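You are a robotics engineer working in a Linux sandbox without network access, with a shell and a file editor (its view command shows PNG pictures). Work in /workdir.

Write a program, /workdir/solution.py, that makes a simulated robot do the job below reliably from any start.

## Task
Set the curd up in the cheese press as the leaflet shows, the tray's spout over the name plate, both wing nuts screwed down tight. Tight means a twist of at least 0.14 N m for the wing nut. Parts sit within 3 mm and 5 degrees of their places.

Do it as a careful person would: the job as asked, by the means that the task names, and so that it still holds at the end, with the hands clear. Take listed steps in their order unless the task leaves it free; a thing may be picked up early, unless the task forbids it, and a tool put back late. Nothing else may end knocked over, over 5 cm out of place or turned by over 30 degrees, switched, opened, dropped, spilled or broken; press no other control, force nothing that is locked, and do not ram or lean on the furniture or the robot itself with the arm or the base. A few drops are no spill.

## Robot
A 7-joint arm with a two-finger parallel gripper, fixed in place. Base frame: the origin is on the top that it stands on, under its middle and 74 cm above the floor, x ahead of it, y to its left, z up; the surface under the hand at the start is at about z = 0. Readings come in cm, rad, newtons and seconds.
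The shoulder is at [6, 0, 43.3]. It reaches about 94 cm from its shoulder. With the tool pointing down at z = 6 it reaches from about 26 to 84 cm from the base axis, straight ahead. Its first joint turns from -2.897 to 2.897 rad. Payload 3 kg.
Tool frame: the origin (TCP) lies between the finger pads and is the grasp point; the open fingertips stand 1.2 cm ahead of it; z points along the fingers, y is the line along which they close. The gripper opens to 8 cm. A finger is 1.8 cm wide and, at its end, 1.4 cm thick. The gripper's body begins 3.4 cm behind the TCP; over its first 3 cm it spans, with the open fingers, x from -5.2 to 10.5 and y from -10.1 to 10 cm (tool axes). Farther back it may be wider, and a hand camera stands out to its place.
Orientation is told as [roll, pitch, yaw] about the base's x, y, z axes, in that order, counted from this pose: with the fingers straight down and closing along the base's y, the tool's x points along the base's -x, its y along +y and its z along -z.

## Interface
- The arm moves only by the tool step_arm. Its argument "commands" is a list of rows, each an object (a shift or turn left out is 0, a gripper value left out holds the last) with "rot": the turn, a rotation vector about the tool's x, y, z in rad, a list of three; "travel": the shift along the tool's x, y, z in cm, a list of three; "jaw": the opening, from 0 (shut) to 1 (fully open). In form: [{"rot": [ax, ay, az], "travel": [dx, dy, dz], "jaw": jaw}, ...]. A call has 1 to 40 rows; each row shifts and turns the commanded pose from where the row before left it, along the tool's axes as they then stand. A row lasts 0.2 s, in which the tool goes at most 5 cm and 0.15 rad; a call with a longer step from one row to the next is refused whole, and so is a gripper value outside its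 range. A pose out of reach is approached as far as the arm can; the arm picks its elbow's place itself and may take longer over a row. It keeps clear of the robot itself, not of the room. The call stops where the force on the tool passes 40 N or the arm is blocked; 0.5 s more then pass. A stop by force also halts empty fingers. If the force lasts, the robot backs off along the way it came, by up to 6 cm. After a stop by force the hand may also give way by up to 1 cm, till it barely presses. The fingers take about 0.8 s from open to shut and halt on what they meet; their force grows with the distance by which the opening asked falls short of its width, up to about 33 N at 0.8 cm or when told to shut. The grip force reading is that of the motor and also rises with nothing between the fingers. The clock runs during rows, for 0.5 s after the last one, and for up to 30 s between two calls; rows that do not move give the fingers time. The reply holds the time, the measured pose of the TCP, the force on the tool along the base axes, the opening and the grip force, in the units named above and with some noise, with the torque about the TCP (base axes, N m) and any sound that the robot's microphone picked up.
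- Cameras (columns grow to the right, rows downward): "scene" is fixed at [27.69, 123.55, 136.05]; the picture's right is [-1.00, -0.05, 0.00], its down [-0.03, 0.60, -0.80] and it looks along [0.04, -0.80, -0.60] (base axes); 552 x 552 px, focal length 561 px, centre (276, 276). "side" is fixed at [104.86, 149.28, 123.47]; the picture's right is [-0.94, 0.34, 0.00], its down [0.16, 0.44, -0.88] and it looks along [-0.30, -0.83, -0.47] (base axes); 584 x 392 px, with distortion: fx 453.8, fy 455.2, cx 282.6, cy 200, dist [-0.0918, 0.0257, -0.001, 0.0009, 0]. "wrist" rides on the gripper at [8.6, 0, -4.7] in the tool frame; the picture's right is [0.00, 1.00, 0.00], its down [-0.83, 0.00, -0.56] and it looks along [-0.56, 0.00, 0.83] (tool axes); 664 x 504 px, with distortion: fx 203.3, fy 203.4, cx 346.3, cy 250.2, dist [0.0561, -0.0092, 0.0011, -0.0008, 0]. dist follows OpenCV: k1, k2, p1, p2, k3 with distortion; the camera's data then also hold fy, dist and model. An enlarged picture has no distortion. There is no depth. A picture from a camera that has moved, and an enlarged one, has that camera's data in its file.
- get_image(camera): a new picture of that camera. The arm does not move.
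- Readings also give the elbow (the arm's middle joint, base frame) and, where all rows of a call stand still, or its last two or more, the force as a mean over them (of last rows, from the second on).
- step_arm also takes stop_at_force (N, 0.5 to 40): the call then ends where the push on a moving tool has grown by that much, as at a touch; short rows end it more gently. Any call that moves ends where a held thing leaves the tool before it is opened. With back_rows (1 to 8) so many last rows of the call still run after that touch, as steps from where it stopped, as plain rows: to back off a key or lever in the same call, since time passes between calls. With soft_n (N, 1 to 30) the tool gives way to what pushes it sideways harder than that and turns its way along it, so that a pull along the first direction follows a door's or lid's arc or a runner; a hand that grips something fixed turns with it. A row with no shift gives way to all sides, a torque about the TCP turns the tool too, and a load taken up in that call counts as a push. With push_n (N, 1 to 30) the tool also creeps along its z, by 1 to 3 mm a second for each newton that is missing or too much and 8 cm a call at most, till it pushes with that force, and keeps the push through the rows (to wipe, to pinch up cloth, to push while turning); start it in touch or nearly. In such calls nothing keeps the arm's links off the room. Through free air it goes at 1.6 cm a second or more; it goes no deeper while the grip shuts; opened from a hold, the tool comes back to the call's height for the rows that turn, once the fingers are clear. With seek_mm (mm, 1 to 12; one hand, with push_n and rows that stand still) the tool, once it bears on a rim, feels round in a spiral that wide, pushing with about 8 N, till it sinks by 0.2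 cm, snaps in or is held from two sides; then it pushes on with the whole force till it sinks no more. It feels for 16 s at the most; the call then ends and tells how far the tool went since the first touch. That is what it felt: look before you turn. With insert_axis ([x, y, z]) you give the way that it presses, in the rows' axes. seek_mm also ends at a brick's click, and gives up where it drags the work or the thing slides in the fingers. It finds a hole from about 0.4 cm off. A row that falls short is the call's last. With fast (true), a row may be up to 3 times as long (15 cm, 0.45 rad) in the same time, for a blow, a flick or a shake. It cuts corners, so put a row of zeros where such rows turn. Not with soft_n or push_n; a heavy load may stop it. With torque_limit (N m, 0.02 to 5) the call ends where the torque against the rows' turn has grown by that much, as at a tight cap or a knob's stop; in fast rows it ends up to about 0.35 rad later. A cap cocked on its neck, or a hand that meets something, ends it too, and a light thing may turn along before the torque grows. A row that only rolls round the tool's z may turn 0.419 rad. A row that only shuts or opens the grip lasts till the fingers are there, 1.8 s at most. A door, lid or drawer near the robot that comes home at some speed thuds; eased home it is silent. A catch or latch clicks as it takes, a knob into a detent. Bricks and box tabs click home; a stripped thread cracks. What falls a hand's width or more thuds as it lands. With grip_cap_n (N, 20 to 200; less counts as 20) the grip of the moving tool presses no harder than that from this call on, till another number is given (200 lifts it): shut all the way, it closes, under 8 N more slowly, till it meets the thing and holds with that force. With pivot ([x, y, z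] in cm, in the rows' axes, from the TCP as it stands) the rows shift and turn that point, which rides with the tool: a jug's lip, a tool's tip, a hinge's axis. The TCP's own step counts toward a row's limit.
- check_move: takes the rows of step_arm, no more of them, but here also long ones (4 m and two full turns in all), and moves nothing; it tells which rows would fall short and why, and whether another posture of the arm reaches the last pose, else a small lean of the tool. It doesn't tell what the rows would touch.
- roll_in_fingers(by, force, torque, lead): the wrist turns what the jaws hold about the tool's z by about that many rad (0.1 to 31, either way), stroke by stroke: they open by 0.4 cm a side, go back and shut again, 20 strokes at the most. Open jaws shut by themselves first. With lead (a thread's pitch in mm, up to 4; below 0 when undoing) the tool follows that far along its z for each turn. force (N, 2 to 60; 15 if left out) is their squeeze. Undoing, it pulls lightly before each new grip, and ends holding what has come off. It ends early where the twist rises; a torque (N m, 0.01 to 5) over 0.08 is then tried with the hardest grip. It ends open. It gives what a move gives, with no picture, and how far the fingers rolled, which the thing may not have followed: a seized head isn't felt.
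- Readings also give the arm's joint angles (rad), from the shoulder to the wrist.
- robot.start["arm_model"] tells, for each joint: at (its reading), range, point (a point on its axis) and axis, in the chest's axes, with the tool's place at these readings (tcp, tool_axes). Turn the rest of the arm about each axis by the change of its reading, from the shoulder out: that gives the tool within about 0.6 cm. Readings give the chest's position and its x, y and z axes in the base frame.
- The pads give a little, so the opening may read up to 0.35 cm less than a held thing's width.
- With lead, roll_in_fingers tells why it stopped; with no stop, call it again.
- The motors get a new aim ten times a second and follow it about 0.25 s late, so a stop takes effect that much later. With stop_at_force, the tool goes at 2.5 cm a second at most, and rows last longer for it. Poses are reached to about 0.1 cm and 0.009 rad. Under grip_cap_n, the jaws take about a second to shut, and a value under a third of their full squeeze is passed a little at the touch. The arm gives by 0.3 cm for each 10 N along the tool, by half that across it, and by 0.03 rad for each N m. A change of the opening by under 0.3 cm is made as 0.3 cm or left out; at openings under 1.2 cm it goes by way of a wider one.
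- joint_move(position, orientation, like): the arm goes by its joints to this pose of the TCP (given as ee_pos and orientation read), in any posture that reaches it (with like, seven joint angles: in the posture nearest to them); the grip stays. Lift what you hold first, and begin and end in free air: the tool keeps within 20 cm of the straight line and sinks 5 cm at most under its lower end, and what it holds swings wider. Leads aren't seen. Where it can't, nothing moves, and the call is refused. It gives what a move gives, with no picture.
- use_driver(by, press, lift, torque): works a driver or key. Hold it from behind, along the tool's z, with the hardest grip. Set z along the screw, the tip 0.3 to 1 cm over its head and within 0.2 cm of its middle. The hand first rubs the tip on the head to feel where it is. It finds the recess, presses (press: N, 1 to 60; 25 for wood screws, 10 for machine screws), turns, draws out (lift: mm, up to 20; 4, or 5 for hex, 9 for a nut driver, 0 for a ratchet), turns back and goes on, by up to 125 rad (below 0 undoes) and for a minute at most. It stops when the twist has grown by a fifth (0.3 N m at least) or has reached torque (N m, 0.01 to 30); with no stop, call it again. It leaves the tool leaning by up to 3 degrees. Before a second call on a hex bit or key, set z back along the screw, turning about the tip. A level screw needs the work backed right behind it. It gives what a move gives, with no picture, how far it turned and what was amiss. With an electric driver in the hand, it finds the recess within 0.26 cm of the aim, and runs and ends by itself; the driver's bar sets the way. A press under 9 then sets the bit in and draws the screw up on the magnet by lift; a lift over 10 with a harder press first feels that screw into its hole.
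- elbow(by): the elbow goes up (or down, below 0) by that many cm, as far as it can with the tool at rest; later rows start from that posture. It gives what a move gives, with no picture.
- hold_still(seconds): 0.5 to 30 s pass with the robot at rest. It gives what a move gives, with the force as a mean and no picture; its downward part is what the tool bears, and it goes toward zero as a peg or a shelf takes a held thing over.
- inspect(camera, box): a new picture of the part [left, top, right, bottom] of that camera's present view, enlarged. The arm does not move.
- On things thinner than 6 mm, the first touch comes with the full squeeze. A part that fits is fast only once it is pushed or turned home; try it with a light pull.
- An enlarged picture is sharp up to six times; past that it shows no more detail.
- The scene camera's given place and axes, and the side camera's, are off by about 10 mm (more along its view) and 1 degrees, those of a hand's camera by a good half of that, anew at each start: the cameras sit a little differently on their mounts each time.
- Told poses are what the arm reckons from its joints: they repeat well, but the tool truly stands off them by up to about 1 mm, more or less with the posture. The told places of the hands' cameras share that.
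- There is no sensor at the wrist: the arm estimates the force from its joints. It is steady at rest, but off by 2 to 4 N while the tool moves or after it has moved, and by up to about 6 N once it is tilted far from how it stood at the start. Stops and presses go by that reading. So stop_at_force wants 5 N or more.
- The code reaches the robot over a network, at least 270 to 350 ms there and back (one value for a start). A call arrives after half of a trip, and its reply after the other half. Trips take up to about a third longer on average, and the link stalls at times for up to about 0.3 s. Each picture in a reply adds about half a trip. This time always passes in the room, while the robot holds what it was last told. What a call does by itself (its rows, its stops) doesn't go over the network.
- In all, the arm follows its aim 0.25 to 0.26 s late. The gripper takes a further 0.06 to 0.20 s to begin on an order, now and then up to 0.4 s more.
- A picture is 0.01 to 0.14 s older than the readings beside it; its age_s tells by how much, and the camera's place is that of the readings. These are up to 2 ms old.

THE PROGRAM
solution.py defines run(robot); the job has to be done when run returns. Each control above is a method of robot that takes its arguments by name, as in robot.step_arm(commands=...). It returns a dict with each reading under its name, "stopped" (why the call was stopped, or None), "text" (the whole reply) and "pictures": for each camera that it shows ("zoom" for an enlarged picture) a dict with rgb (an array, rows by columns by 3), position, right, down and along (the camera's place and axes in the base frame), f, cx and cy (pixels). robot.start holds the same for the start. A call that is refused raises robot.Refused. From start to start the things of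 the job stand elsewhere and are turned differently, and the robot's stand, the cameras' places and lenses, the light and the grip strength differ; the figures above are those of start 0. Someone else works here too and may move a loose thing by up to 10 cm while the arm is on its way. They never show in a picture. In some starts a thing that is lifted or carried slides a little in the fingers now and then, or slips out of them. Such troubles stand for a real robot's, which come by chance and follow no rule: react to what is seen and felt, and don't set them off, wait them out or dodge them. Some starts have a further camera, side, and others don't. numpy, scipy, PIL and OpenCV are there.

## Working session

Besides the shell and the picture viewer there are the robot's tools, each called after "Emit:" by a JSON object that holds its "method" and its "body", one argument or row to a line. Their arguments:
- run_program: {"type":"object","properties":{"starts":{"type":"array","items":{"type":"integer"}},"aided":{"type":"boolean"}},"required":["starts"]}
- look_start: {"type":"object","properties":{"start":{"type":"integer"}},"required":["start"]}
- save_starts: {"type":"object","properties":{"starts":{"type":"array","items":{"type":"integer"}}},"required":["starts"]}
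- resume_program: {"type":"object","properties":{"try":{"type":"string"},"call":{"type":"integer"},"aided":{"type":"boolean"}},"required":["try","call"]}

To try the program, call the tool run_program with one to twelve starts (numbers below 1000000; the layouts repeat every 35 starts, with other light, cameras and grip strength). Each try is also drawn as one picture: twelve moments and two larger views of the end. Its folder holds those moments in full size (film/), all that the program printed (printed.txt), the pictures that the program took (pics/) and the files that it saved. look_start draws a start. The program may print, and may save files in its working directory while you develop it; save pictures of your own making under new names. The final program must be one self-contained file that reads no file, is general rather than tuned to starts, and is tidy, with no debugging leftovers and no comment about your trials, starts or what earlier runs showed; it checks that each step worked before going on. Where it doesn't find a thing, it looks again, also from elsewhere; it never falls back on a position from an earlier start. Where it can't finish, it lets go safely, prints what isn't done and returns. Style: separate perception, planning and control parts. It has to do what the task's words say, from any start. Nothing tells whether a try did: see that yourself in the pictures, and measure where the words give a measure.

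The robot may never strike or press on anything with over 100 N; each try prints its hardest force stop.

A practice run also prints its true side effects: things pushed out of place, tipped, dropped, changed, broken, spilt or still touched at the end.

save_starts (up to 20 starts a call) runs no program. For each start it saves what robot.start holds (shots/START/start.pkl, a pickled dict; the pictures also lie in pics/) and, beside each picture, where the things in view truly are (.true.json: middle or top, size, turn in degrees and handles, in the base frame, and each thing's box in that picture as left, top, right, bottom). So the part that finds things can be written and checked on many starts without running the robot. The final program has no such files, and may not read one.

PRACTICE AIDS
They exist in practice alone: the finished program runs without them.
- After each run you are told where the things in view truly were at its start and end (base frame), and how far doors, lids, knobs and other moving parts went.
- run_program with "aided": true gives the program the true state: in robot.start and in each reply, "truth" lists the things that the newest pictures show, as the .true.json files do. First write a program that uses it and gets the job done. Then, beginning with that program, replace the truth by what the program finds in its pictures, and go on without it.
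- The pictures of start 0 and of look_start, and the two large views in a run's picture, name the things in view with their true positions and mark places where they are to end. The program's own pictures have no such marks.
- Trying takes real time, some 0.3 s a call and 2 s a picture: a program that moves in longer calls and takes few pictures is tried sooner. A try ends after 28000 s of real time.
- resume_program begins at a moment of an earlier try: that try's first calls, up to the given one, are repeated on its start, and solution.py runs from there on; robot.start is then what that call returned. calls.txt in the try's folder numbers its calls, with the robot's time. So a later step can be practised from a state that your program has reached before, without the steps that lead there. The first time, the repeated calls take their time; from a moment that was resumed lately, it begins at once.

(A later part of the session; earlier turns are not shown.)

```bash
cd /workdir; cat src/g_control.py src/h_job.py
```

```text
# ======================================================================================
# Control: moving the arm and taking pictures
# ======================================================================================

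# Paces, in cm a row.
CREEP, GENTLE, CAREFUL, BRISK = 0.14, 0.45, 0.75, 4.5
MAX_ROWS, SHORT_SWEEP, LONG_SWEEP = 40, 0.2, 1.2
NO_WAY = "no way was found"


class Setback(Exception):
    """Something went otherwise than planned, and the step has to be begun anew."""


class NoWay(Setback):
    """The hand cannot be brought to a pose, which is ruled out from then on."""


class GiveUp(Exception):
    """The job cannot be finished."""


class Arm:
    def __init__(self, robot):
        self.robot = robot
        self.lens = robot.start["pictures"]["wrist"]
        self.mount, self.careful = CAMERA_IN_TOOL, False
        self._read(robot.start)

    def _read(self, reply):
        lean = Rotation.from_euler("xyz", reply["orientation"]).as_matrix()
        self.tool = Pose(reply["ee_pos"], lean @ FINGERS_DOWN)
        self.width, self.joints = reply["width"], np.array(reply["joint angles"])
        self.force, self.torque = np.array(reply["contact_force"]), np.array(reply["ft_torque"])
        self.grip_force = reply["gripper_force"]
        return reply.get("stopped")

    def rows(self, poses, pace):
        rows, here = [], self.tool
        limits = (min(pace, CAREFUL), 0.07) if self.careful else (pace, 0.14)
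        for pose in poses:
            for there in straight(here, pose, *limits):
                rows.append({"rot": rotvec(here.R.T @ there.R).tolist(),
                             "travel": here.local(there.p).tolist()})
                here = there
        return rows

    def send(self, rows, **options):
        """Runs the rows; tells why the arm stopped, if it did."""
        for batch in np.array_split(rows, -(-len(rows) // MAX_ROWS)):
            stopped = self._read(self.robot.step_arm(commands=list(batch), **options))
            if stopped:
                return stopped
        return None

    def false_alarm(self, stopped):
        return bool(stopped) and "left the tool" in stopped and self.grips_something()

    def follow(self, poses, pace=BRISK, **options):
        """Moves through the poses, and goes on after a false alarm about the grip."""
        stopped = self.send(self.rows(poses, pace), **options)
        if self.false_alarm(stopped):
            rest = poses[int(np.argmin([self.miss(pose) for pose in poses])):]
            stopped = self.send(self.rows(rest, pace), **options)
        return stopped

    def sweep_to(self, pose, joints):
        """Goes to a pose and posture by the joints; tells why the arm stopped, if it did."""
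        lean = Rotation.from_matrix(pose.R @ FINGERS_DOWN).as_euler("xyz")
        aim = {"position": pose.p.tolist(), "orientation": lean.tolist(), "like": joints.tolist()}
        try:
            stopped = self._read(self.robot.joint_move(**aim))
            if self.false_alarm(stopped):
                stopped = self._read(self.robot.joint_move(**aim))
        except self.robot.Refused:
            stopped = NO_WAY
        return stopped

    def grips_something(self, least_width=0.0):
        """Whether the jaws bear on a thing, at once or after a pause."""
        for pause in (1.5, 0):
            if self.width > max(0.08, least_width) and self.grip_force > 0.7:
                return True
            if pause:
                self.wait(pause)
        return False

    def steady_grip_force(self):
        self.wait(2.5)
        readings = []
        for _ in range(5):
            self.wait(0.5)
            readings.append(self.grip_force)
        return np.mean(np.sort(readings)[:4])

    def miss(self, pose):
        return pose.apart_from(self.tool)

    def settle(self, pose, within=0.045):
        for _ in range(4):
            if self.miss(pose) < within:
                break
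            if self.follow([pose], 2.0):
                raise Setback("the hand met something")

    def feel(self, pose, pace, force):
        """Moves straight to a pose; tells whether a touch ended the move."""
        return self.follow([pose], pace, stop_at_force=force)

    def roll(self, by, pace, jaws=None, **options):
        """Rolls about the tool's z by so many rad a row, first setting the jaws if told to."""
        count = int(np.ceil(abs(by) / pace))
        first = [] if jaws is None else [{"jaw": jaws / FULL_OPENING}]
        return self.send(first + [{"rot": [0, 0, by / max(count, 1)]}] * count + [{}], **options)

    def reaches(self, poses):
        reply = self.robot.check_move(commands=self.rows(poses, 12.0)[:MAX_ROWS])
        return "fall short" not in reply["text"]

    def raise_elbow(self):
        with contextlib.suppress(self.robot.Refused):
            self._read(self.robot.elbow(by=25))

    def wait(self, seconds):
        self._read(self.robot.hold_still(seconds=seconds))

    def set_jaws(self, *widths):
        """Takes the jaws through some widths, and on to the last if a stop halts them."""
        rows = [{"jaw": float(np.clip(width / FULL_OPENING, 0, 1))} for width in widths] + [{}]
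        if self.send(rows):
            self.send(rows[-2:])

    def seek_down(self):
        """Pressing lightly downward, feels round in a small spiral till the hand sinks."""
        self.send([{}, {}], push_n=5, seek_mm=3, insert_axis=(-self.tool.R[2]).tolist())

    def view(self, points=None, most=6.0):
        """A picture of the hand's camera, enlarged to the points if there are any."""
        if points is None:
            picture = self.robot.get_image(camera="wrist")["pictures"]["wrist"]
        else:
            whole = View(self.lens, np.zeros(3), self.width)
            whole.eye = self.tool @ self.mount
            pixels = whole.project(points).clip(0, whole.size)
            low, high = pixels.min(0), pixels.max(0)
            size = whole.size / np.clip(min(whole.size / np.maximum(high - low, 1)), 1, most)
            corner = np.clip((low + high - size) / 2, 0, whole.size - size)
            frame = [float(v) for v in (*corner, *(corner + size))]
            picture = self.robot.inspect(camera="wrist", box=frame)["pictures"]["zoom"]
        return View(picture, self.tool.p, self.width, self.mount)


class Rover:
    """Takes the hand about the scene, clear of what is known to stand there, and looks."""

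    def __init__(self, robot):
        self.arm, self.kinematics = Arm(robot), Kinematics(robot.start)
        self.scene = self.planner = self.held = None
        self.grip_width, self.setbacks = 0.0, 0
        self.grey = np.zeros(3)

    def travel(self, target, then=None):
        """Goes to a target; if it can't, that is ruled out, with the pose meant to follow it."""
        arm = self.arm
        if target is None:
            raise Setback("no free pose was found for the hand")
        goal = target, self.kinematics.posture_for(target, then)
        for slowly in (arm.careful, False, False):
            route = self.planner.route((arm.tool, arm.joints), goal, arm.width, self.held)
            if route is None:
                break
            done = self.glide(route) if slowly else all(map(self.take_posture, route))
            if done and arm.miss(target) < 0.5:
                return
            if abs(arm.joints[2]) > 1.0:
                self.unfold()
        self.planner.unreached += [target, then or target]
        raise NoWay("the arm cannot get to a pose")

    def unfold(self):
        """Brings the elbow of a cramped arm up again."""
        arm = self.arm
        arm.follow([self.planner.unfolded(arm.tool, arm.width, self.held)], 2.0)
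        arm.raise_elbow()

    def glide(self, route):
        """Takes the hand along a route by rows, which shake a lightly held part less."""
        poses = self.kinematics.tools_at(swept([self.arm.joints, *route]))
        return self.arrived(poses[-1], self.arm.follow(poses))

    def take_posture(self, goal, start=None):
        """Turns the joints evenly to a posture; tells whether they got there.

        A sweep that is long or is refused is halved, and a short one that is refused goes by rows.
        """
        arm = self.arm
        start = arm.joints if start is None else start
        turns, pose = np.abs(goal - start), self.kinematics.tool_at(goal)
        if turns.max() < 0.012:
            return True
        stopped = NO_WAY if turns[:-1].max() > LONG_SWEEP else arm.sweep_to(pose, goal)
        if stopped is NO_WAY and turns.max() > SHORT_SWEEP:
            middle = (start + goal) / 2
            return self.take_posture(middle, start) and self.take_posture(goal, middle)
        if stopped is NO_WAY:
            stopped = arm.follow([pose], 3.0)
        return self.arrived(pose, stopped)

    def arrived(self, pose, stopped):
        self.check_hold()
        if stopped:
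            raise Setback("the hand was stopped on its way")
        return self.arm.miss(pose) < 1.0

    def note_held(self, part):
        self.held, self.arm.careful = part, bool(part and part.kind.soft)

    def still_holds(self):
        if self.held and not self.arm.grips_something(0.6 * self.grip_width):
            self.note_held(None)
        return self.held is not None

    def check_hold(self):
        if self.held and not self.still_holds():
            raise Setback("the part has slipped from the fingers")

    def look(self, points=None, most=6.0):
        view = self.arm.view(points, most)
        if self.scene:
            screens = self.scene.screens + self.scene.loose
            if self.held:
                screens.append(self.held.placed(view.tool @ self.held.pose))
            view.balance(self.scene.board, screens, self.grey)
            self.grey = view.grey
        return view

    def look_from(self, points, distance, frame=None, **wishes):
        """Goes to a viewpoint for the points and takes a picture of them, or of a frame."""
        for _ in range(4):
            with contextlib.suppress(NoWay):
                self.travel(self.planner.viewpoint(points, distance, self.arm.tool, **wishes))
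                return self.look(points if frame is None else frame)
        raise Setback("no viewpoint was reached")

    def look_from_two_sides(self, points, distance, frame, slant):
        first = self.look_from(points, distance, frame, slant=slant)
        sight = unit(points.mean(0) - first.eye.p)
        return [first, self.look_from(points, distance, frame, slant=slant, earlier=[sight])]

    def overview(self, azimuth):
        radial = turn(Z * azimuth)[:, 0]
        pose = Pose(np.r_[self.kinematics.shoulder[:2], 48] + 43 * radial,
                    tool_axes(azimuth, 15 * DEG))
        if self.scene:
            self.travel(pose)
        else:
            self.take_posture(self.kinematics.posture_for(pose))
        return self.look()

    def calibrate(self):
        """(support, pose) of the camera on the hand: from a wide picture, then from close-ups."""
        arm = self.arm
        arm.set_jaws(FULL_OPENING)
        arm.mount = CAMERA_IN_TOOL
        arm.mount = camera_mount([self.look(arm.tool([(0, -8, 0), (0, 8, 0)]), 1.3)] * 2, 1.5)[1]
        fingers = [Body(open_fingers_shape([side]), arm.tool) for side in SIDES]
        return camera_mount([self.look(padded(finger, 0.8), 5.5) for finger in fingers], 0.4)

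    def find_press(self):
        """Looks round for the press, and sets the scene up by it."""
        ahead, mount = self.kinematics.azimuth(self.arm.tool.p), (0.0, None)
        for tries, aside in enumerate((0, 35, -35, 70, -70, 15, -15)):
            overview = self.overview(np.clip(ahead + aside * DEG, -2.2, 2.2))
            if mount[0] < 0.8:
                mount = best([mount, self.calibrate()])
            self.arm.mount = mount[1] or CAMERA_IN_TOOL
            overview.eye = overview.tool @ self.arm.mount
            score, press = best(press_near(overview, place) for place in press_candidates(overview))
            if press:
                score, press = press_near(self.look(padded(press, 5)), press.pose.p)
            if score > SURE and mount[0] > 0.8 - 0.07 * tries:
                break
        else:
            raise GiveUp("the press was not found")
        if press.pose.local(np.zeros(3))[1] > 0:
            press = press.turned(turn(Z * np.pi))
        self.set_scene(press, overview)
        self.check_name_plate(overview)
        return overview

    def set_scene(self, press, overview):
        self.scene = Scene(press)
        self.planner = Planner(self.kinematics, self.scene)
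        overview.balance(self.scene.board, self.scene.screens, self.grey)
        self.grey = overview.grey
        self.scene.note_surroundings(overview, [])

    def check_name_plate(self, overview):
        """Makes sure of the side on which the name plate is, and turns the scene if need be."""
        press, yellow = self.scene.press, np.zeros(2)
        for side, slant in itertools.product(SIDES, (0.5,)):
            sight = unit(press.pose.R @ (0, -side * np.tan(slant), -1))
            view = self.look_from(press.pose([(x, 0, z) for x in (-12, 12) for z in (2, 18)]), 30,
                                  padded(press, 3), slant=slant, towards=sight)
            score, press = refit(press, [view], (0.6, 0.25), slack(1, 0.05, 0.1, 3))
            yellow = np.maximum(yellow, name_plate_sides(press, view))
            if abs(yellow[0] - yellow[1]) > 0.08:
                break
        if yellow[1] > yellow[0]:
            self.set_scene(press.turned(turn(Z * np.pi)), overview)
        else:
            self.scene.press = press

    def measure_press(self):
        """Fixes the press's pose from two sides; seeks it afresh if it has been moved."""
        scene = self.scene
        press = scene.press
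        for least in (1.2 * SURE, 0.9 * SURE):
            points = press.pose([(x, y, 5) for x in (-8, 8) for y in (-6, 6)])
            views = self.look_from_two_sides(points, 27, padded(press, 2.5), 0.35)
            score, press = press_again(press, views, scene.stack)
            if score > least:
                scene.press = press
                return scene.update()
            view = self.look_from(points, 40, padded(press, 12))
            score, found = best(press_near(view, place) for place in press_candidates(view))
            if score > 0.7 * SURE:
                askew = found.pose.R[:, 0] @ press.pose.R[:, 0] < 0
                press = found.turned(turn(Z * np.pi * askew))
        raise Setback("the press is not where it was")

    def survey(self, overview=None, spread=1.0, slant=0.0):
        """Pictures the board and the table round it tile by tile, and notes what lies there."""
        scene, views = self.scene, []
        for x, y in ((-26, -14), (-26, 10), (0, 10), (26, 10), (26, -14), (0, -14)):
            centre = np.array([x * spread, y * spread, 1])
            inner, frame = (scene.board.pose([centre + (a * wide, b * 0.88 * wide, 0)
< truncated lines 340-387 >
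..._points(opening)) @ out).min()
        return self.kinematics.within_span(tool.shifted(out * max(depth + 2, 4)), 0, FULL_STRETCH)

    def pick_up(self, kind, pick, views):
        """Takes a part as planned; tells False if that has to be planned anew."""
        arm, scene, grip = self.arm, self.scene, pick.grip
        part = Part(kind, pick.part)
        hover = self.hover_over(part, pick.tool, grip.opening)
        arm.set_jaws(grip.opening)
        try:
            self.travel(hover, pick.tool)
        except NoWay:
            return False
        if not arm.reaches([pick.tool]):
            self.planner.unreached.append(pick.tool)
            return False
        shift = self.last_look(part, pick, views)
        if shift is None:
            return False
        tool, hover = pick.tool.nudged(shift), hover.nudged(shift)
        arm.settle(hover, 0.1)
        out = unit(hover.p - tool.p)
        touched = arm.feel(tool.shifted(0.6 * out), GENTLE, 7) or arm.feel(tool, CREEP, 6)
        if touched and (arm.tool.p - tool.p) @ out > 0.3:
            arm.follow([hover], 1.0)
            self.planner.unreached.append(pick.tool)
            raise Setback(f"the fingers met something on their way to the {kind.name}")
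        if not self.close_on(kind, grip.width):
            arm.set_jaws(grip.opening)
            arm.follow([hover], 1.0)
            if kind.soft:
                return False
            raise Setback(f"the fingers did not close on the {kind.name} as they should")
        scene.loose = scene.others(part)
        return self.lift(part, grip, hover)

    def last_look(self, part, pick, views):
        """The twist that brings a grip true, or None if the part lies otherwise than planned."""
        scene = self.scene
        view, screens = self.look(padded(part, 1.5)), scene.screens + scene.others(part)
        if view.shows(part.pose(part.shape.skin), screens).mean() < 0.2:
            return np.zeros(6)
        seen = sharpened(part, [view, *views], scene.ground, screens, 0.25)[1]
        seen = fit(seen, [view], narrowing(0.2), slack(0.2, 0.01, 0.1, 1), screens)
        if (likeness(seen, [view], screens, 0.4) < 0.6 * SURE
                and support(seen, [view], screens, 0.4) < 1.3 * SURE):
            self.planner.unreached.append(pick.tool)
            raise Setback(f"the {part.kind.name} has gone from under the hand")
        shift = (seen.pose @ pick.grip.tool).twist_from(pick.tool)
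        if (abs(shift[2]) < 0.25 and np.linalg.norm(shift[:2]) < 0.5
                and angle(seen.pose.axis, part.pose.axis) < 0.14):
            return shift * (1, 1, 0, 0, 0, 1)
        scene.loose = scene.others(part) + [seen]
        views.append(view)
        return None

    def close_on(self, kind, width):
        """Shuts the fingers on a part; tells whether they hold it as they should.

        A soft part gets a single order, as the jaws may begin an order with a hard push. Where
        that dents it the grip is slack, and the next one goes across it another way.
        """
        arm, dents = self.arm, self.planner.dents
        if kind.soft:
            arm.send([{"jaw": (width - SOFT_SQUEEZE) / FULL_OPENING}, {}, {}, {}])
            dents.append(arm.tool.R[:, 1])
            firm = arm.steady_grip_force() > SOFT_HOLD - 0.25 * max(0, len(dents) - 3)
        else:
            arm.set_jaws(0.0)
            firm = -0.45 < arm.width - width < 0.35
        self.grip_width = arm.width
        return firm

    def lift(self, part, grip, hover):
        """Lifts a part that the fingers have shut on; a soft one that slides is put back."""
        arm, tool, kind = self.arm, self.arm.tool, part.kind
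        self.note_held(part.placed(grip.tool.inv()))
        if kind.soft and abs(grip.tool.R[1, 1]) > 0.9:
            self.held.shape = Squashed(kind.shape, (arm.width + 0.05) / grip.width)
        gripped, first = self.held, tool.shifted(unit(hover.p - tool.p))
        if all(arm.feel(first, GENTLE, 15) for _ in range(2)) or arm.follow([hover], 1.2):
            self.check_hold()
            self.let_go(grip)
            raise Setback(f"the {kind.name} was not lifted")
        self.look_in_hand()
        slide = np.linalg.norm(self.held.middle - gripped.middle)
        if kind.soft and slide > 0.4 + 0.2 * len(self.planner.dents):
            self.set_down(tool, part.corners[:, 2].min())
        return self.held is not None

    def look_in_hand(self, beside=np.zeros((0, 3))):
        """Notes how the held part sits between the pads now, and gives the view."""
        self.check_hold()
        expected = self.held.placed(self.arm.tool @ self.held.pose)
        view = self.look(np.vstack([padded(expected, 1.0), beside]))
        score, part = in_hand(expected.placed(view.tool @ self.held.pose), view)
        if score > 0.3:
            self.held = part.placed(view.tool.inv() @ part.pose)
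        return view

    @property
    def grip(self):
        squash = SOFT_SQUEEZE * self.held.kind.soft
        return Grip(self.held.pose.inv(), self.arm.width + squash, 0.0, True)

    def let_go(self, grip):
        """Opens the fingers and draws them away; gives the part as it was when let go."""
        arm = self.arm
        part = Part(self.held.kind, arm.tool @ self.held.pose)
        arm.set_jaws(grip.release)
        self.note_held(None)
        arm.follow([self.hover_over(part, arm.tool, grip.release)], 1.2)
        return part

    def set_down(self, tool, level):
        """Lowers the held part to a level, with the tool near a pose, and notes it as loose."""
        arm = self.arm
        lowest = (tool @ self.held.pose)(self.held.shape.corners)[:, 2].min()
        tool = tool.shifted(Z * max(level + 0.06 - lowest, -0.1))
        if not arm.feel(tool.shifted(0.7 * Z), GENTLE, 6):
            arm.feel(tool, CREEP, 6)
        part = self.let_go(self.grip)
        self.scene.loose.append(part)
        return part

    def put_aside(self, upright, avoided=()):
        """Sets the held part down on a free spot of the board."""
        part = self.held.placed(self.arm.tool @ self.held.pose)
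        put = self.planner.laying_down(part, self.grip, upright, avoided)
        self.travel(put.tool and put.tool.shifted(3 * Z), put.tool)
        self.look_in_hand()
        return self.set_down(put.tool, BOARD_TOP)

    def guide_for(self, step):
        """The body by which a step's part is lined up, and how far a fit may move it."""
        scene = self.scene
        top = scene.press.pose @ Pose([step.side * POST_X, 0, POST_TOP])
        if step.side or step.kind is CROSSBAR_KIND:
            return Body(POST_TIP if step.side else POST_PAIR, top), slack(0.2, 0.015, 0.1, 0.15)
        below = {FOLLOWER_KIND: MOULD_KIND, BLOCK_KIND: FOLLOWER_KIND}.get(step.kind)
        if below:
            return next(p for p in scene.stack if p.kind is below), slack(0.2, 0.03, 0.3, 1)
        return scene.press, slack(0.1, 0.02, 0.05, 0.4)

    def sight_seat(self, step):
        """With the part in hand over its seat, measures both; gives the seat's pose."""
        guide, leeway = self.guide_for(step)
        seat = seat_of(step, self.scene.press)
        view = self.look_in_hand(padded(guide, 0.7) if guide.shape is not POST_TIP
                                 else around(guide.pose.p - 0.7 * Z, 1.3))
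        screens = [self.held.placed(view.tool @ self.held.pose)] + [
            body for body in self.scene.stack if body.shape is not guide.shape]
        shifts = [0 * X] + [0.2 * R[0] for R in yaws(6)] * (guide.shape in (POST_TIP, POST_PAIR))
        found = [refit(guide.placed(guide.pose.shifted(shift)), [view], (0.4, 0.15), leeway,
                       screens, 0.15) for shift in shifts]
        score, seen = max(found, key=lambda find: find[0] * np.exp(
            -4 * np.sum((find[1].pose.p - guide.pose.p) ** 2)))
        if score < max(0.2, 0.45 - 0.08 * self.setbacks):
            raise Setback("the seat is not seen where it was")
        if guide.shape is PRESS:
            self.scene.press = seen
        place = seen.pose.p
        if isinstance(guide, Part):
            # This guide has play itself: the aim leans toward the bed's middle and draws it there.
            place = place + np.clip((seat.p - place) / 2, -0.08, 0.08)
        return Pose(np.r_[place[:2], seat.p[2]],
                    seen.pose.R if guide.shape in (PRESS, POST_PAIR) else seat.R)

    def squared_to(self, seat):
        """The tool's pose that has the held part upright on a seat, turned as little as may be."""
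        kind, R = self.held.kind, self.arm.tool.R @ self.held.pose.R
        if kind in (TRAY_KIND, CROSSBAR_KIND):
            R = max(seat.R @ yaws(kind.turns), key=lambda other: np.sum(other * R))
        return Pose(seat.p, swing(R[:, 2], Z) @ R) @ self.held.pose.inv()

    def insert(self, step):
        """Brings the held part down its guide onto its seat, and lets it go."""
        for _ in range(4):
            put = self.planner.insertion(step, self.grip)
            if not put.tool:
                break
            with contextlib.suppress(NoWay):
                if self.seat_from(step, put):
                    return self.let_go(self.grip)
            self.planner.unreached.append(put.tool)
        raise Setback(f"the {step.kind.name} does not go onto its seat")

    def seat_from(self, step, put):
        """Tries to seat the held part with the hand as planned; tells whether it sits."""
        arm, kind, jams = self.arm, step.kind, 0
        entry, drop = kind.entry - kind.seat, put.part.p[2] - seat_of(step, self.scene.press).p[2]
        to_lookout = min(self.planner.lookouts(step),
                         key=lambda by: self.planner.posture_cost([put.tool.shifted(by)])[0])
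        self.travel(put.tool.shifted(to_lookout - drop * Z), put.tool)
        for tries, nudge in enumerate(NUDGES):
            seat = self.sight_seat(step)
            if arm.miss(self.squared_to(seat).shifted(to_lookout)) > 0.35:
                arm.settle(self.squared_to(seat).shifted(to_lookout), 0.1)
                seat = self.sight_seat(step)
            tool = self.squared_to(seat)
            across = unit(tool.R[:, 1] * (1, 1, 0))
            aim = tool.shifted(nudge[0] * np.cross(Z, across) + nudge[1] * across)
            arm.settle(aim.shifted(Z * to_lookout[2]), 0.5)
            if self.lower(aim, entry, drop) and (kind is not NUT_KIND or self.start_thread()):
                return True
            height, part = arm.tool.p[2] - tool.p[2], arm.tool @ self.held.pose
            arm.follow([self.squared_to(part.shifted(Z * max(rise - height, 0)))
                        for rise in (entry + 0.3, to_lookout[2])], 1.0)
            arm.settle(self.squared_to(seat).shifted(to_lookout), 0.3)
            jams += kind is SPRING_KIND and height < entry - 0.8
            if jams > 1:
                raise Setback("the spring sits askew in the fingers")
            if tries and height > entry + 0.8:
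                break
        return False

    def lower(self, tool, entry, drop):
        """Lowers the hand to drop over a pose, past a guide's entry; tells if it got there.

        It creeps all the way, since whatever a part strikes may rest on the curd.
        """
        arm, kind = self.arm, self.held.kind
        enough = drop + kind.proud

        def height():
            return arm.tool.p[2] - tool.p[2]

        def sink(goal):
            """A touch that comes twice at one height is real, and the way past it is felt for."""
            while height() > goal:
                before = height()
                if not arm.feel(arm.tool.shifted((goal - before) * Z), CREEP, 6):
                    break
                self.check_hold()
                if height() < enough:
                    return False
                if height() > before - 0.08:
                    if not level() or height() > kind.seeks_below:
                        return False
                    arm.seek_down()
                    if height() > before - 0.25 or height() < enough:
                        return False
            return True

        def level():
            """A crossbar that rests on a post swings between the pads, with no force to tell."""
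            if kind is CROSSBAR_KIND:
                self.look_in_hand()
            return kind is not CROSSBAR_KIND or angle(arm.tool.R @ self.held.pose.axis, Z) < 2 * DEG

        if not arm.feel(tool.shifted((entry + 0.6) * Z), CREEP, 6):
            arm.settle(tool.shifted((entry + 0.6) * Z))
            if all(sink(entry - by) and level() for by in (0.55, 1.1) if kind is CROSSBAR_KIND):
                sink(drop - 0.08)
        self.check_hold()
        return height() < enough

    def start_thread(self):
        """Turns the held nut on the post's tip, and tells whether a light pull finds it fast."""
        arm, nut = self.arm, self.arm.tool(self.held.pose.p)
        turns = np.linspace(0, STARTING_TURN, 15)[1:]
        arm.follow([turned_about(nut, arm.tool, -by) for by in turns], push_n=5, torque_limit=0.7)
        fast = arm.feel(arm.tool.shifted(0.6 * Z), CREEP, 7)
        self.check_hold()
        return bool(fast)

    def look_at_seat(self, step, rotation):
        """(likeness, part, views) for what shows on a step's seat, from two sides."""
        scene, kind = self.scene, step.kind
        ideal = Part(kind, Pose(seat_of(step, scene.press).p, swing(rotation[:, 2], Z) @ rotation))
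        views = self.look_from_two_sides(around(ideal.middle + kind.shape.middle[2] * Z, 0.4),
                                         12 + 1.2 * kind.shape.reach, padded(ideal, 1.2), 0.5)

        def fits(rises):
            spins = yaws(8, np.pi) if kind is NUT_KIND else yaws(1)
            return [refit(ideal.placed(ideal.pose.shifted(rise * Z)).turned(R), views,
                          (0.5, 0.25, 0.12), slack(0.3, 0.2, 3, 8), scene.screens, 0.2)
                    for rise in rises for R in spins]

        found = fits((0, -0.5) if kind is NUT_KIND else (0, 0.3, 1.2))
        if best(found)[0] < SURE:
            found += fits(np.arange(1.9, kind.entry - kind.seat + 0.4, 0.7))
        seen = best(found)[1]
        if kind is TRAY_KIND:
            seen = by_its_spout(seen, views, scene.screens)[1]
        return likeness(seen, views, scene.screens, 0.2, give=0.1), seen, views

    def check_seat(self, step, rotation, least=0.25):
        """Notes the part that shows on a seat as seated, or as loose; gives it and the views."""
        score, part, views = self.look_at_seat(step, rotation)
        if score < least:
            raise Setback(f"no {step.kind.name} is seen on its seat")
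        if not sits_in_place(step, part, self.scene.press):
            self.measure_press()
        if sits_in_place(step, part, self.scene.press):
            self.scene.note_seated(step, part)
        else:
            self.scene.loose = self.scene.others(part) + [part]
        return part, views
```

```bash
cd /workdir; cat src/h_screw.py src/i_run.py; cat t29.py dl.py
```

```text
# ======================================================================================
# Control: screwing the wing nuts down
# ======================================================================================

STROKE, WING_LAG = 210 * DEG, 40 * DEG
ROUND_HUB, CLEAR_OF_WINGS, OVER_NUT = 1.95, 5.2, 1.85
NEAR_WASHER = WASHER_KIND.seat + 0.5 + 0.27
FAST, SLOW, INCH = 0.41, 0.08, 0.035
# The twist is read to about 0.15 N m, so the aim lies well over the 0.14 N m that is asked.
TIGHT = 0.55
BEARING = 5.0


class Screwer(Handler):
    """Turns a nut half a turn a stroke: the pads stand loosely round its hub and push its wings."""

    def nut_on(self, step):
        return Part(NUT_KIND, self.scene.press.pose @ self.scene.seated[step])

    def stroke_pose(self, nut, left):
        """The tool on a nut, with so much of the stroke still before it."""
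        kinematics = self.kinematics
        yaw = (kinematics.azimuth(nut.pose.p) - (kinematics.low[6] + kinematics.high[6]) / 2
               - STROKE / 2 + left)
        return Pose(nut.pose.p + OVER_NUT * Z, tool_axes(yaw))

    def stroke_left(self, nut):
        left = heading(self.arm.tool.R) - heading(self.stroke_pose(nut, 0).R)
        return (left + 1) % (2 * np.pi) - 1

    def measure_nut(self, step):
        """With the open fingers round a nut, looks at it from both ends of a stroke."""
        arm, nut, views = self.arm, self.nut_on(step), []
        for left in sorted((0.0, STROKE), key=lambda left: abs(left - self.stroke_left(nut))):
            arm.roll(self.stroke_left(nut) - left, FAST, CLEAR_OF_WINGS)
            views.append(self.look(padded(nut, 0.9)))
        score, seen = best(refit(nut.turned(R), views, (0.4,), slack(0.3, 0.3, 0.3, 15), (), 0.4)
                           for R in yaws(8, np.pi))
        if score < 0.4:
            raise Setback("the wing nut is not seen on its post")
        self.scene.note_seated(step, seen)

    def reach_round_nut(self, step):
        tool = self.stroke_pose(self.nut_on(step), 0.0)
        self.arm.set_jaws(CLEAR_OF_WINGS)
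        self.travel(tool.shifted(3 * Z))
        if self.arm.feel(tool, GENTLE, 7):
            raise Setback("the fingers met something beside the wing nut")
        self.measure_nut(step)

    def stroke(self, step, pace):
        """One stroke; tells whether it ended with the nut tight.

        Wings that resist force the pads apart, so the grip force tells a real twist from noise.
        """
        arm, nut = self.arm, self.nut_on(step)
        wings = heading(nut.pose.R) - heading(self.stroke_pose(nut, 0).R)
        to_turn = (wings - WING_LAG - 0.2) % np.pi + 0.2
        left = min(to_turn + WING_LAG, STROKE)
        arm.roll(self.stroke_left(nut) - left, FAST, CLEAR_OF_WINGS)
        arm.settle(self.stroke_pose(nut, left), 0.09)
        idle, jaws, tight = arm.torque[2], ROUND_HUB, False
        for _ in range(20):
            bearing = arm.grip_force > BEARING and jaws is None
            arm.roll(INCH if bearing else left, pace, jaws,
                     torque_limit=0.3 if pace < FAST else 0.6)
            left, jaws = self.stroke_left(nut), None
            tight = arm.grip_force > 2 * BEARING and arm.torque[2] - idle > TIGHT
            if tight or left < (-0.2 if arm.grip_force > BEARING else 0.05):
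                break
        arm.set_jaws(CLEAR_OF_WINGS)
        turned = max(0.0, to_turn - left)
        self.scene.seated[step] = self.scene.press.pose.inv() @ Pose(
            nut.pose.p - Z * turned / (2 * np.pi) * THREAD_PITCH, turn(-Z * turned) @ nut.pose.R)
        return tight

    def leave_nut(self):
        self.arm.set_jaws(CLEAR_OF_WINGS)
        self.arm.follow([self.arm.tool.shifted(4 * Z)], 1.5)

    def run_down(self, step):
        """Spins a nut down till it is about to bear on its washer."""
        self.reach_round_nut(step)
        while self.scene.seated[step].p[2] > NEAR_WASHER:
            before = self.scene.seated[step].p[2]
            for _ in range(5):
                if self.scene.seated[step].p[2] > NEAR_WASHER and self.stroke(step, FAST):
                    return self.leave_nut()
            expected = self.scene.seated[step].p[2]
            self.measure_nut(step)
            if before - expected > 0.2 > 2 * (before - self.scene.seated[step].p[2]):
                raise Setback("the wing nut does not follow the thread")
        return self.leave_nut()

    def tighten(self, step):
        self.reach_round_nut(step)
        if not any(self.stroke(step, SLOW) for _ in range(12)):
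            raise Setback("the wing nut does not come tight")
        self.measure_nut(step)
        self.leave_nut()


# ======================================================================================
# Control: the job
# ======================================================================================

MOST_SETBACKS = 14


class Job(Screwer):
    def __init__(self, robot):
        super().__init__(robot)
        self.tightened = []

    def prepare(self):
        for _ in range(3):
            try:
                self.survey(self.find_press())
                return self.measure_press()
            except Setback as setback:
                print("While looking round:", setback)
        raise GiveUp("the press could not be measured")

    def fetch(self, step):
        """Takes a part for a step from where it lies to its seat, laying it anew if need be."""
        scene, moves = self.scene, 0
        seat = seat_of(step, scene.press)
        noted = sorted((part for part in scene.loose if part.kind is step.kind),
                       key=lambda part: np.linalg.norm((part.middle - seat.p)[:2]) > 3)
        if not noted:
            raise Setback("none is in sight")
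        part, views = self.examine(noted[0])
        if step.kind is not NUT_KIND and sits_in_place(step, part, scene.press):
            return scene.note_seated(step, part)
        for _ in range(12):
            transfer = self.planner.transfer(part, step, moves)
            if not transfer:
                self.planner.unreached.clear()
                self.make_room(part, step)
            elif not self.pick_up(step.kind, transfer.pick, views):
                part = min((p for p in scene.loose if p.kind is step.kind),
                           key=lambda p: np.linalg.norm(p.middle - part.middle))
            elif not transfer.to_seat:
                part, views = self.examine(self.put_aside(transfer.put.part.axis[2] > 0.85))
                moves += 1
            elif step.kind is NUT_KIND:
                return scene.note_seated(step, self.insert(step))
            else:
                part, views = self.check_seat(step, self.insert(step).pose.R)
                if step in scene.seated:
                    return None
        raise Setback("it was not brought into a good grip")

    def make_room(self, part, step):
        """Moves aside a neighbour that keeps the hand from a part."""
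        for rough in self.planner.in_the_way(part, step):
            neighbour, views = self.examine(rough)
            transfer = self.planner.relocation(neighbour, EASY)
            if transfer:
                if self.pick_up(neighbour.kind, transfer.pick, views):
                    self.put_aside(transfer.put.part.axis[2] > 0.85,
                                   [Body(KEPT_FREE, Pose(p.middle * (1, 1, 0)))
                                    for p in (part, neighbour)])
                return
        raise Setback("no way to take it was found")

    def carry_out(self, step, tight=False):
        """Works on a step till it is done, taking stock anew after each setback."""
        self.planner.unreached.clear()
        for self.setbacks in range(MOST_SETBACKS):
            try:
                if self.setbacks:
                    self.recover(step)
                if step not in self.scene.seated:
                    self.fetch(step)
                if step.kind is NUT_KIND and (self.scene.seated[step].p[2] > NEAR_WASHER):
                    self.run_down(step)
                if tight:
                    self.tighten(step)
                    self.tightened.append(step)
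                return
            except (Setback, self.arm.robot.Refused) as setback:
                print(f"Setback with the {step.kind.name}: {setback}")
        raise GiveUp(f"the {step.kind.name} gave too many setbacks")

    def free_hand(self):
        """Puts down what the hand holds, opens it and lifts it."""
        arm = self.arm
        if self.still_holds():
            self.put_aside(True)
        arm.set_jaws(min(max(arm.width + 1.0, 3.0), FULL_OPENING))
        arm.follow([self.kinematics.within_span(arm.tool.shifted(4 * Z), 0, FULL_STRETCH)])

    def recover(self, step):
        """Frees the hand and looks for the step's part: on its seat, then all round."""
        scene, seat = self.scene, seat_of(step, self.scene.press)
        left_there = not self.still_holds() and np.linalg.norm((self.arm.tool.p - seat.p)[:2]) < 10
        self.free_hand()
        scene.seated.pop(step, None)
        scene.update()
        self.measure_press()
        if left_there or step.kind is NUT_KIND:
            score, part, _ = self.look_at_seat(step, seat.R)
            if score > SURE and sits_in_place(step, part, scene.press):
                return scene.note_seated(step, part)
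            if score > 1.2 * SURE and scene.trust_in(part) > 0.6:
                scene.loose = scene.others(part) + [part]
                return None
        if self.setbacks % 3:
            return self.survey(slant=0.4 * (self.setbacks % 2 == 0))
        return self.survey(self.overview(self.kinematics.azimuth(scene.press.pose.p)), spread=1.25)

    def run(self):
        self.prepare()
        for step in LEAFLET_STEPS:
            self.carry_out(step)
        for step in reversed(NUT_STEPS):
            self.carry_out(step, tight=True)

    def left_to_do(self):
        seated = self.scene.seated if self.scene else ()
        return ([f"seat a {step.kind.name}" for step in LEAFLET_STEPS if step not in seated]
                + ["tighten a wing nut" for step in NUT_STEPS if step not in self.tightened])

    def withdraw(self):
        """Lets go safely and takes the hand well clear."""
        arm = self.arm
        try:
            self.free_hand()
        except (Setback, arm.robot.Refused):
            if self.still_holds():
                arm.feel(arm.tool.shifted(-arm.tool.p[2] * Z), GENTLE, 6)
                self.let_go(self.grip)
        clear = arm.tool.shifted(Z * max(0, 34 - arm.tool.p[2]))
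        arm.follow([self.kinematics.within_span(clear, *EASY_SPAN)])


def run(robot):
    job = Job(robot)
    try:
        job.run()
        print("The press is set up, and both wing nuts are tight.")
    except Exception as reason:
        print(f"Stopped: {reason}. Not done: {', '.join(job.left_to_do())}.")
    job.withdraw()
exec(open('dl.py').read())
run,name=sys.argv[1:3]
d=_load(f'runs/{run}/{name}.pkl'); S=_scene(d); K=Kinematics(pickle.load(open(f'runs/{run}/start.pkl','rb'))); pl=Planner(K,S)
part=d['part']; step=[s for s in LEAFLET_STEPS if s.kind is part.kind and s not in S.seated][0]
t=time.process_time(); r=pl.transfer(part,step); print('cpu',time.process_time()-t, r.cost, r.to_seat)
class H: pass
h=H(); h.planner=pl; h.kinematics=K
g=r.pick.grip; hov=Handler.hover_over(h,Part(part.kind,r.pick.part),r.pick.tool,g.opening)
print('pick',r.pick.tool.p,r.pick.tool.R[:,2],r.pick.tool.R[:,0],K.solve([r.pick.tool]),'span',K.wrist_span(r.pick.tool),'hover',hov.p,K.wrist_span(hov))
T=d['views'][-1].tool; a=T,K.posture_for(T); b=hov,K.posture_for(hov,r.pick.tool)
way=[a[1]]+pl.route(a,b,g.opening); rel=S.standing.with_bodies(S.loose); pts=np.vstack([HAND_POINTS,finger_points(g.opening)])
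for p,q in zip(way,way[1:]):
    Q=sweep(p,q); _,_,P,R=K.forward(Q); W=pts@R.transpose(0,2,1)+P[:,None]
    print(P[-1],q,np.round([rel.clearance(W).min(),S.stand.distance(W).min(),pl.link_room(Q).min()],1))
if len(sys.argv)>3:
    rises=np.arange(0,30,2.5); Q=K.column(*b,rises,np.zeros(3))
    for r,q,T in zip(rises,Q,K.lifted(b[0],rises,np.zeros(3))): print(r,T.p,q,K.tool_at(q).twist_from(T))
# offline: full source + dev loaders
import sys,glob,time,pickle,json,os
for f in sorted(glob.glob('/workdir/src/[a-z]_*.py')): exec(compile(open(f).read(),f,'exec'))
_h=open('/workdir/devhooks.py').read(); _p=print
exec(_h[:_h.index('@_wrap(View')]); print=_p
_d=open('/workdir/dv.py').read(); exec(_d[_d.index('from mont'):])
```

```bash
cd /workdir; sed -n 325,372p src/g_control.py; sed -n 1,25p src/h_job.py; grep -n "class Scene" -A130 src/d_search.py
```

```text
                scene.press = press
                return scene.update()
            view = self.look_from(points, 40, padded(press, 12))
            score, found = best(press_near(view, place) for place in press_candidates(view))
            if score > 0.7 * SURE:
                askew = found.pose.R[:, 0] @ press.pose.R[:, 0] < 0
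                press = found.turned(turn(Z * np.pi * askew))
        raise Setback("the press is not where it was")

    def survey(self, overview=None, spread=1.0, slant=0.0):
        """Pictures the board and the table round it tile by tile, and notes what lies there."""
        scene, views = self.scene, []
        for x, y in ((-26, -14), (-26, 10), (0, 10), (26, 10), (26, -14), (0, -14)):
            centre = np.array([x * spread, y * spread, 1])
            inner, frame = (scene.board.pose([centre + (a * wide, b * 0.88 * wide, 0)
                                              for a in SIDES for b in SIDES])
                            for wide in (8, 17 * spread))
            try:
                views.append(self.look_from(inner, 38, frame, slant=slant))
            except Setback as setback:
                print("A tile was left out:", setback)
        if overview:
            scene.note_surroundings(overview, views)
        scene.note_loose_parts(views)

    def examine(self, rough):
        """A close look from two sides at a part noted earlier: (the part, the views)."""
        scene, kind = self.scene, rough.kind
        screens = scene.screens + scene.others(rough)
        core = min(0.5 * kind.shape.reach, 0.6 * kind.shape.middle[2])
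        part, views, sights, distance = rough, [], [], 15 + 1.3 * kind.shape.reach
        for _ in range(3):
            views.append(self.look_from(around(part.middle + 0.3 * Z, core), distance,
                                        padded(part, 2.0), slant=0.45, earlier=sights))
            sights.append(unit(part.middle - views[-1].eye.p))
            score, found = best([
                locate(kind, part.middle, views[-2:], scene.ground, screens, len(views) > 1),
                sharpened(part, views[-2:], scene.ground, screens, 0.3)])
            if score < 0.5 * SURE:
                break
            part = found
            if len(views) > 1 and all(likeness(part, [view], screens, give=0.15) > 0.9 * SURE
                                      for view in views[-2:]):
                scene.loose = scene.others(rough) + [part]
                return part, views[-2:]
        scene.false_leads.append(rough)
        scene.loose = scene.others(rough)
        raise Setback(f"the {kind.name} is not where it was noted")


# ======================================================================================
# Control: handling the parts
# ======================================================================================

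SOFT_SQUEEZE, SOFT_HOLD = 0.7, 2.4
NUDGES = [(0, 0), (0, 0), (0.17, 0), (-0.17, 0), (0, 0.17), (0, -0.17), (0.33, 0), (-0.33, 0)]


class Handler(Rover):
    def hover_over(self, part, tool, opening):
        """The pose from which the fingers go straight to a grip, with their tips over the part."""
        out = self.planner.way_out(tool)
        depth = (part.corners @ out).max() - (tool(finger_points(opening)) @ out).min()
        return self.kinematics.within_span(tool.shifted(out * max(depth + 2, 4)), 0, FULL_STRETCH)

    def pick_up(self, kind, pick, views):
        """Takes a part as planned; tells False if that has to be planned anew."""
        arm, scene, grip = self.arm, self.scene, pick.grip
        part = Part(kind, pick.part)
        hover = self.hover_over(part, pick.tool, grip.opening)
        arm.set_jaws(grip.opening)
        try:
            self.travel(hover, pick.tool)
375:class Scene:
376-    """What is known to stand where. Seated parts are kept in the press's axes."""
377-
378-    def __init__(self, press):
379-        self.press, self.board = press, Body(BOARD, press.pose)
380-        self.stand, self.leaflets = Body(ROBOT_STAND, Pose()), []
381-        self.cloth = Relief(press.pose)
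382-        self.loose, self.seated, self.false_leads = [], {}, []
383-        self.update()
384-
385-    def update(self):
386-        """Builds the reliefs anew: of what parts may lie on, and of that with the leaflet."""
387-        self.ground = Relief(self.board.pose).with_bodies([self.board, self.press, *self.stack])
388-        self.standing = self.ground.with_bodies(self.leaflets)
389-
390-    @property
391-    def stack(self):
392-        return [Part(step.kind, self.press.pose @ pose) for step, pose in self.seated.items()]
393-
394-    @property
395-    def fixtures(self):
396-        return [self.stand, *self.leaflets]
397-
398-    @property
399-    def screens(self):
400-        return [self.press, *self.fixtures, *self.stack]
401-
402-    def others(self, part):
403-        """The loose parts but for the one that lies where this part does."""
404-        return [p for p in self.loose
405-                if p.kind is not part.kind or np.linalg.norm(p.middle - part.middle) > 1.5]
406-
407-    def everything(self):
408-        return self.standing.with_bodies([self.stand, *self.loose], self.cloth.heights)
409-
410-    def may_hold_part(self, place):
411-        return bool((np.abs(self.board.pose.local(place)[:2]) < (56, 42)).all() and place[2] < 20
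412-                    and self.standing.under(place) < self.ground.under(place) + 2
413-                    and self.cloth.under(place) < 5)
414-
415-    def trust_in(self, part):
416-        """Lessened beside a cloth, and for each time that a closer look found no such part."""
417-        doubts = sum(lead.kind is part.kind and np.linalg.norm(lead.middle - part.middle) < 2
418-                     for lead in self.false_leads)
419-        return 0.5 ** doubts * (0.65 if self.cloth.under(around(part.middle, 3)).any() else 1)
420-
421-    def note_seated(self, step, part):
422-        pose = Pose(part.pose.p, swing(part.pose.axis, Z) @ part.pose.R)
423-        self.seated[step] = self.press.pose.inv() @ pose
424-        if step.kind is not NUT_KIND:
425-            self.seated[step].p[2] = step.kind.seat
426-        self.loose = self.others(part)
427-        self.update()
428-
429-    def note_surroundings(self, overview, views):
430-        if views:
431-            self.board = refit(self.board, views, (1.0, 0.3), slack(0.5, 0.02, 0.05, 1))[1]
432-        self.leaflets = find_leaflets(self.board, overview, views) or self.leaflets
433-        self.cloth = Relief(self.board.pose)
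434-        self.cloth.heights[:] = cloth_heights(self.cloth, [overview, *views], self.screens)
435-        self.update()
436-
437-    def note_loose_parts(self, views):
438-        wanted = collections.Counter(s.kind for s in LEAFLET_STEPS if s not in self.seated)
439-        self.loose = []
440-        for kind, count in wanted.items():
441-            self.loose += find_parts(kind, count, views, self, self.loose + self.stack)
```

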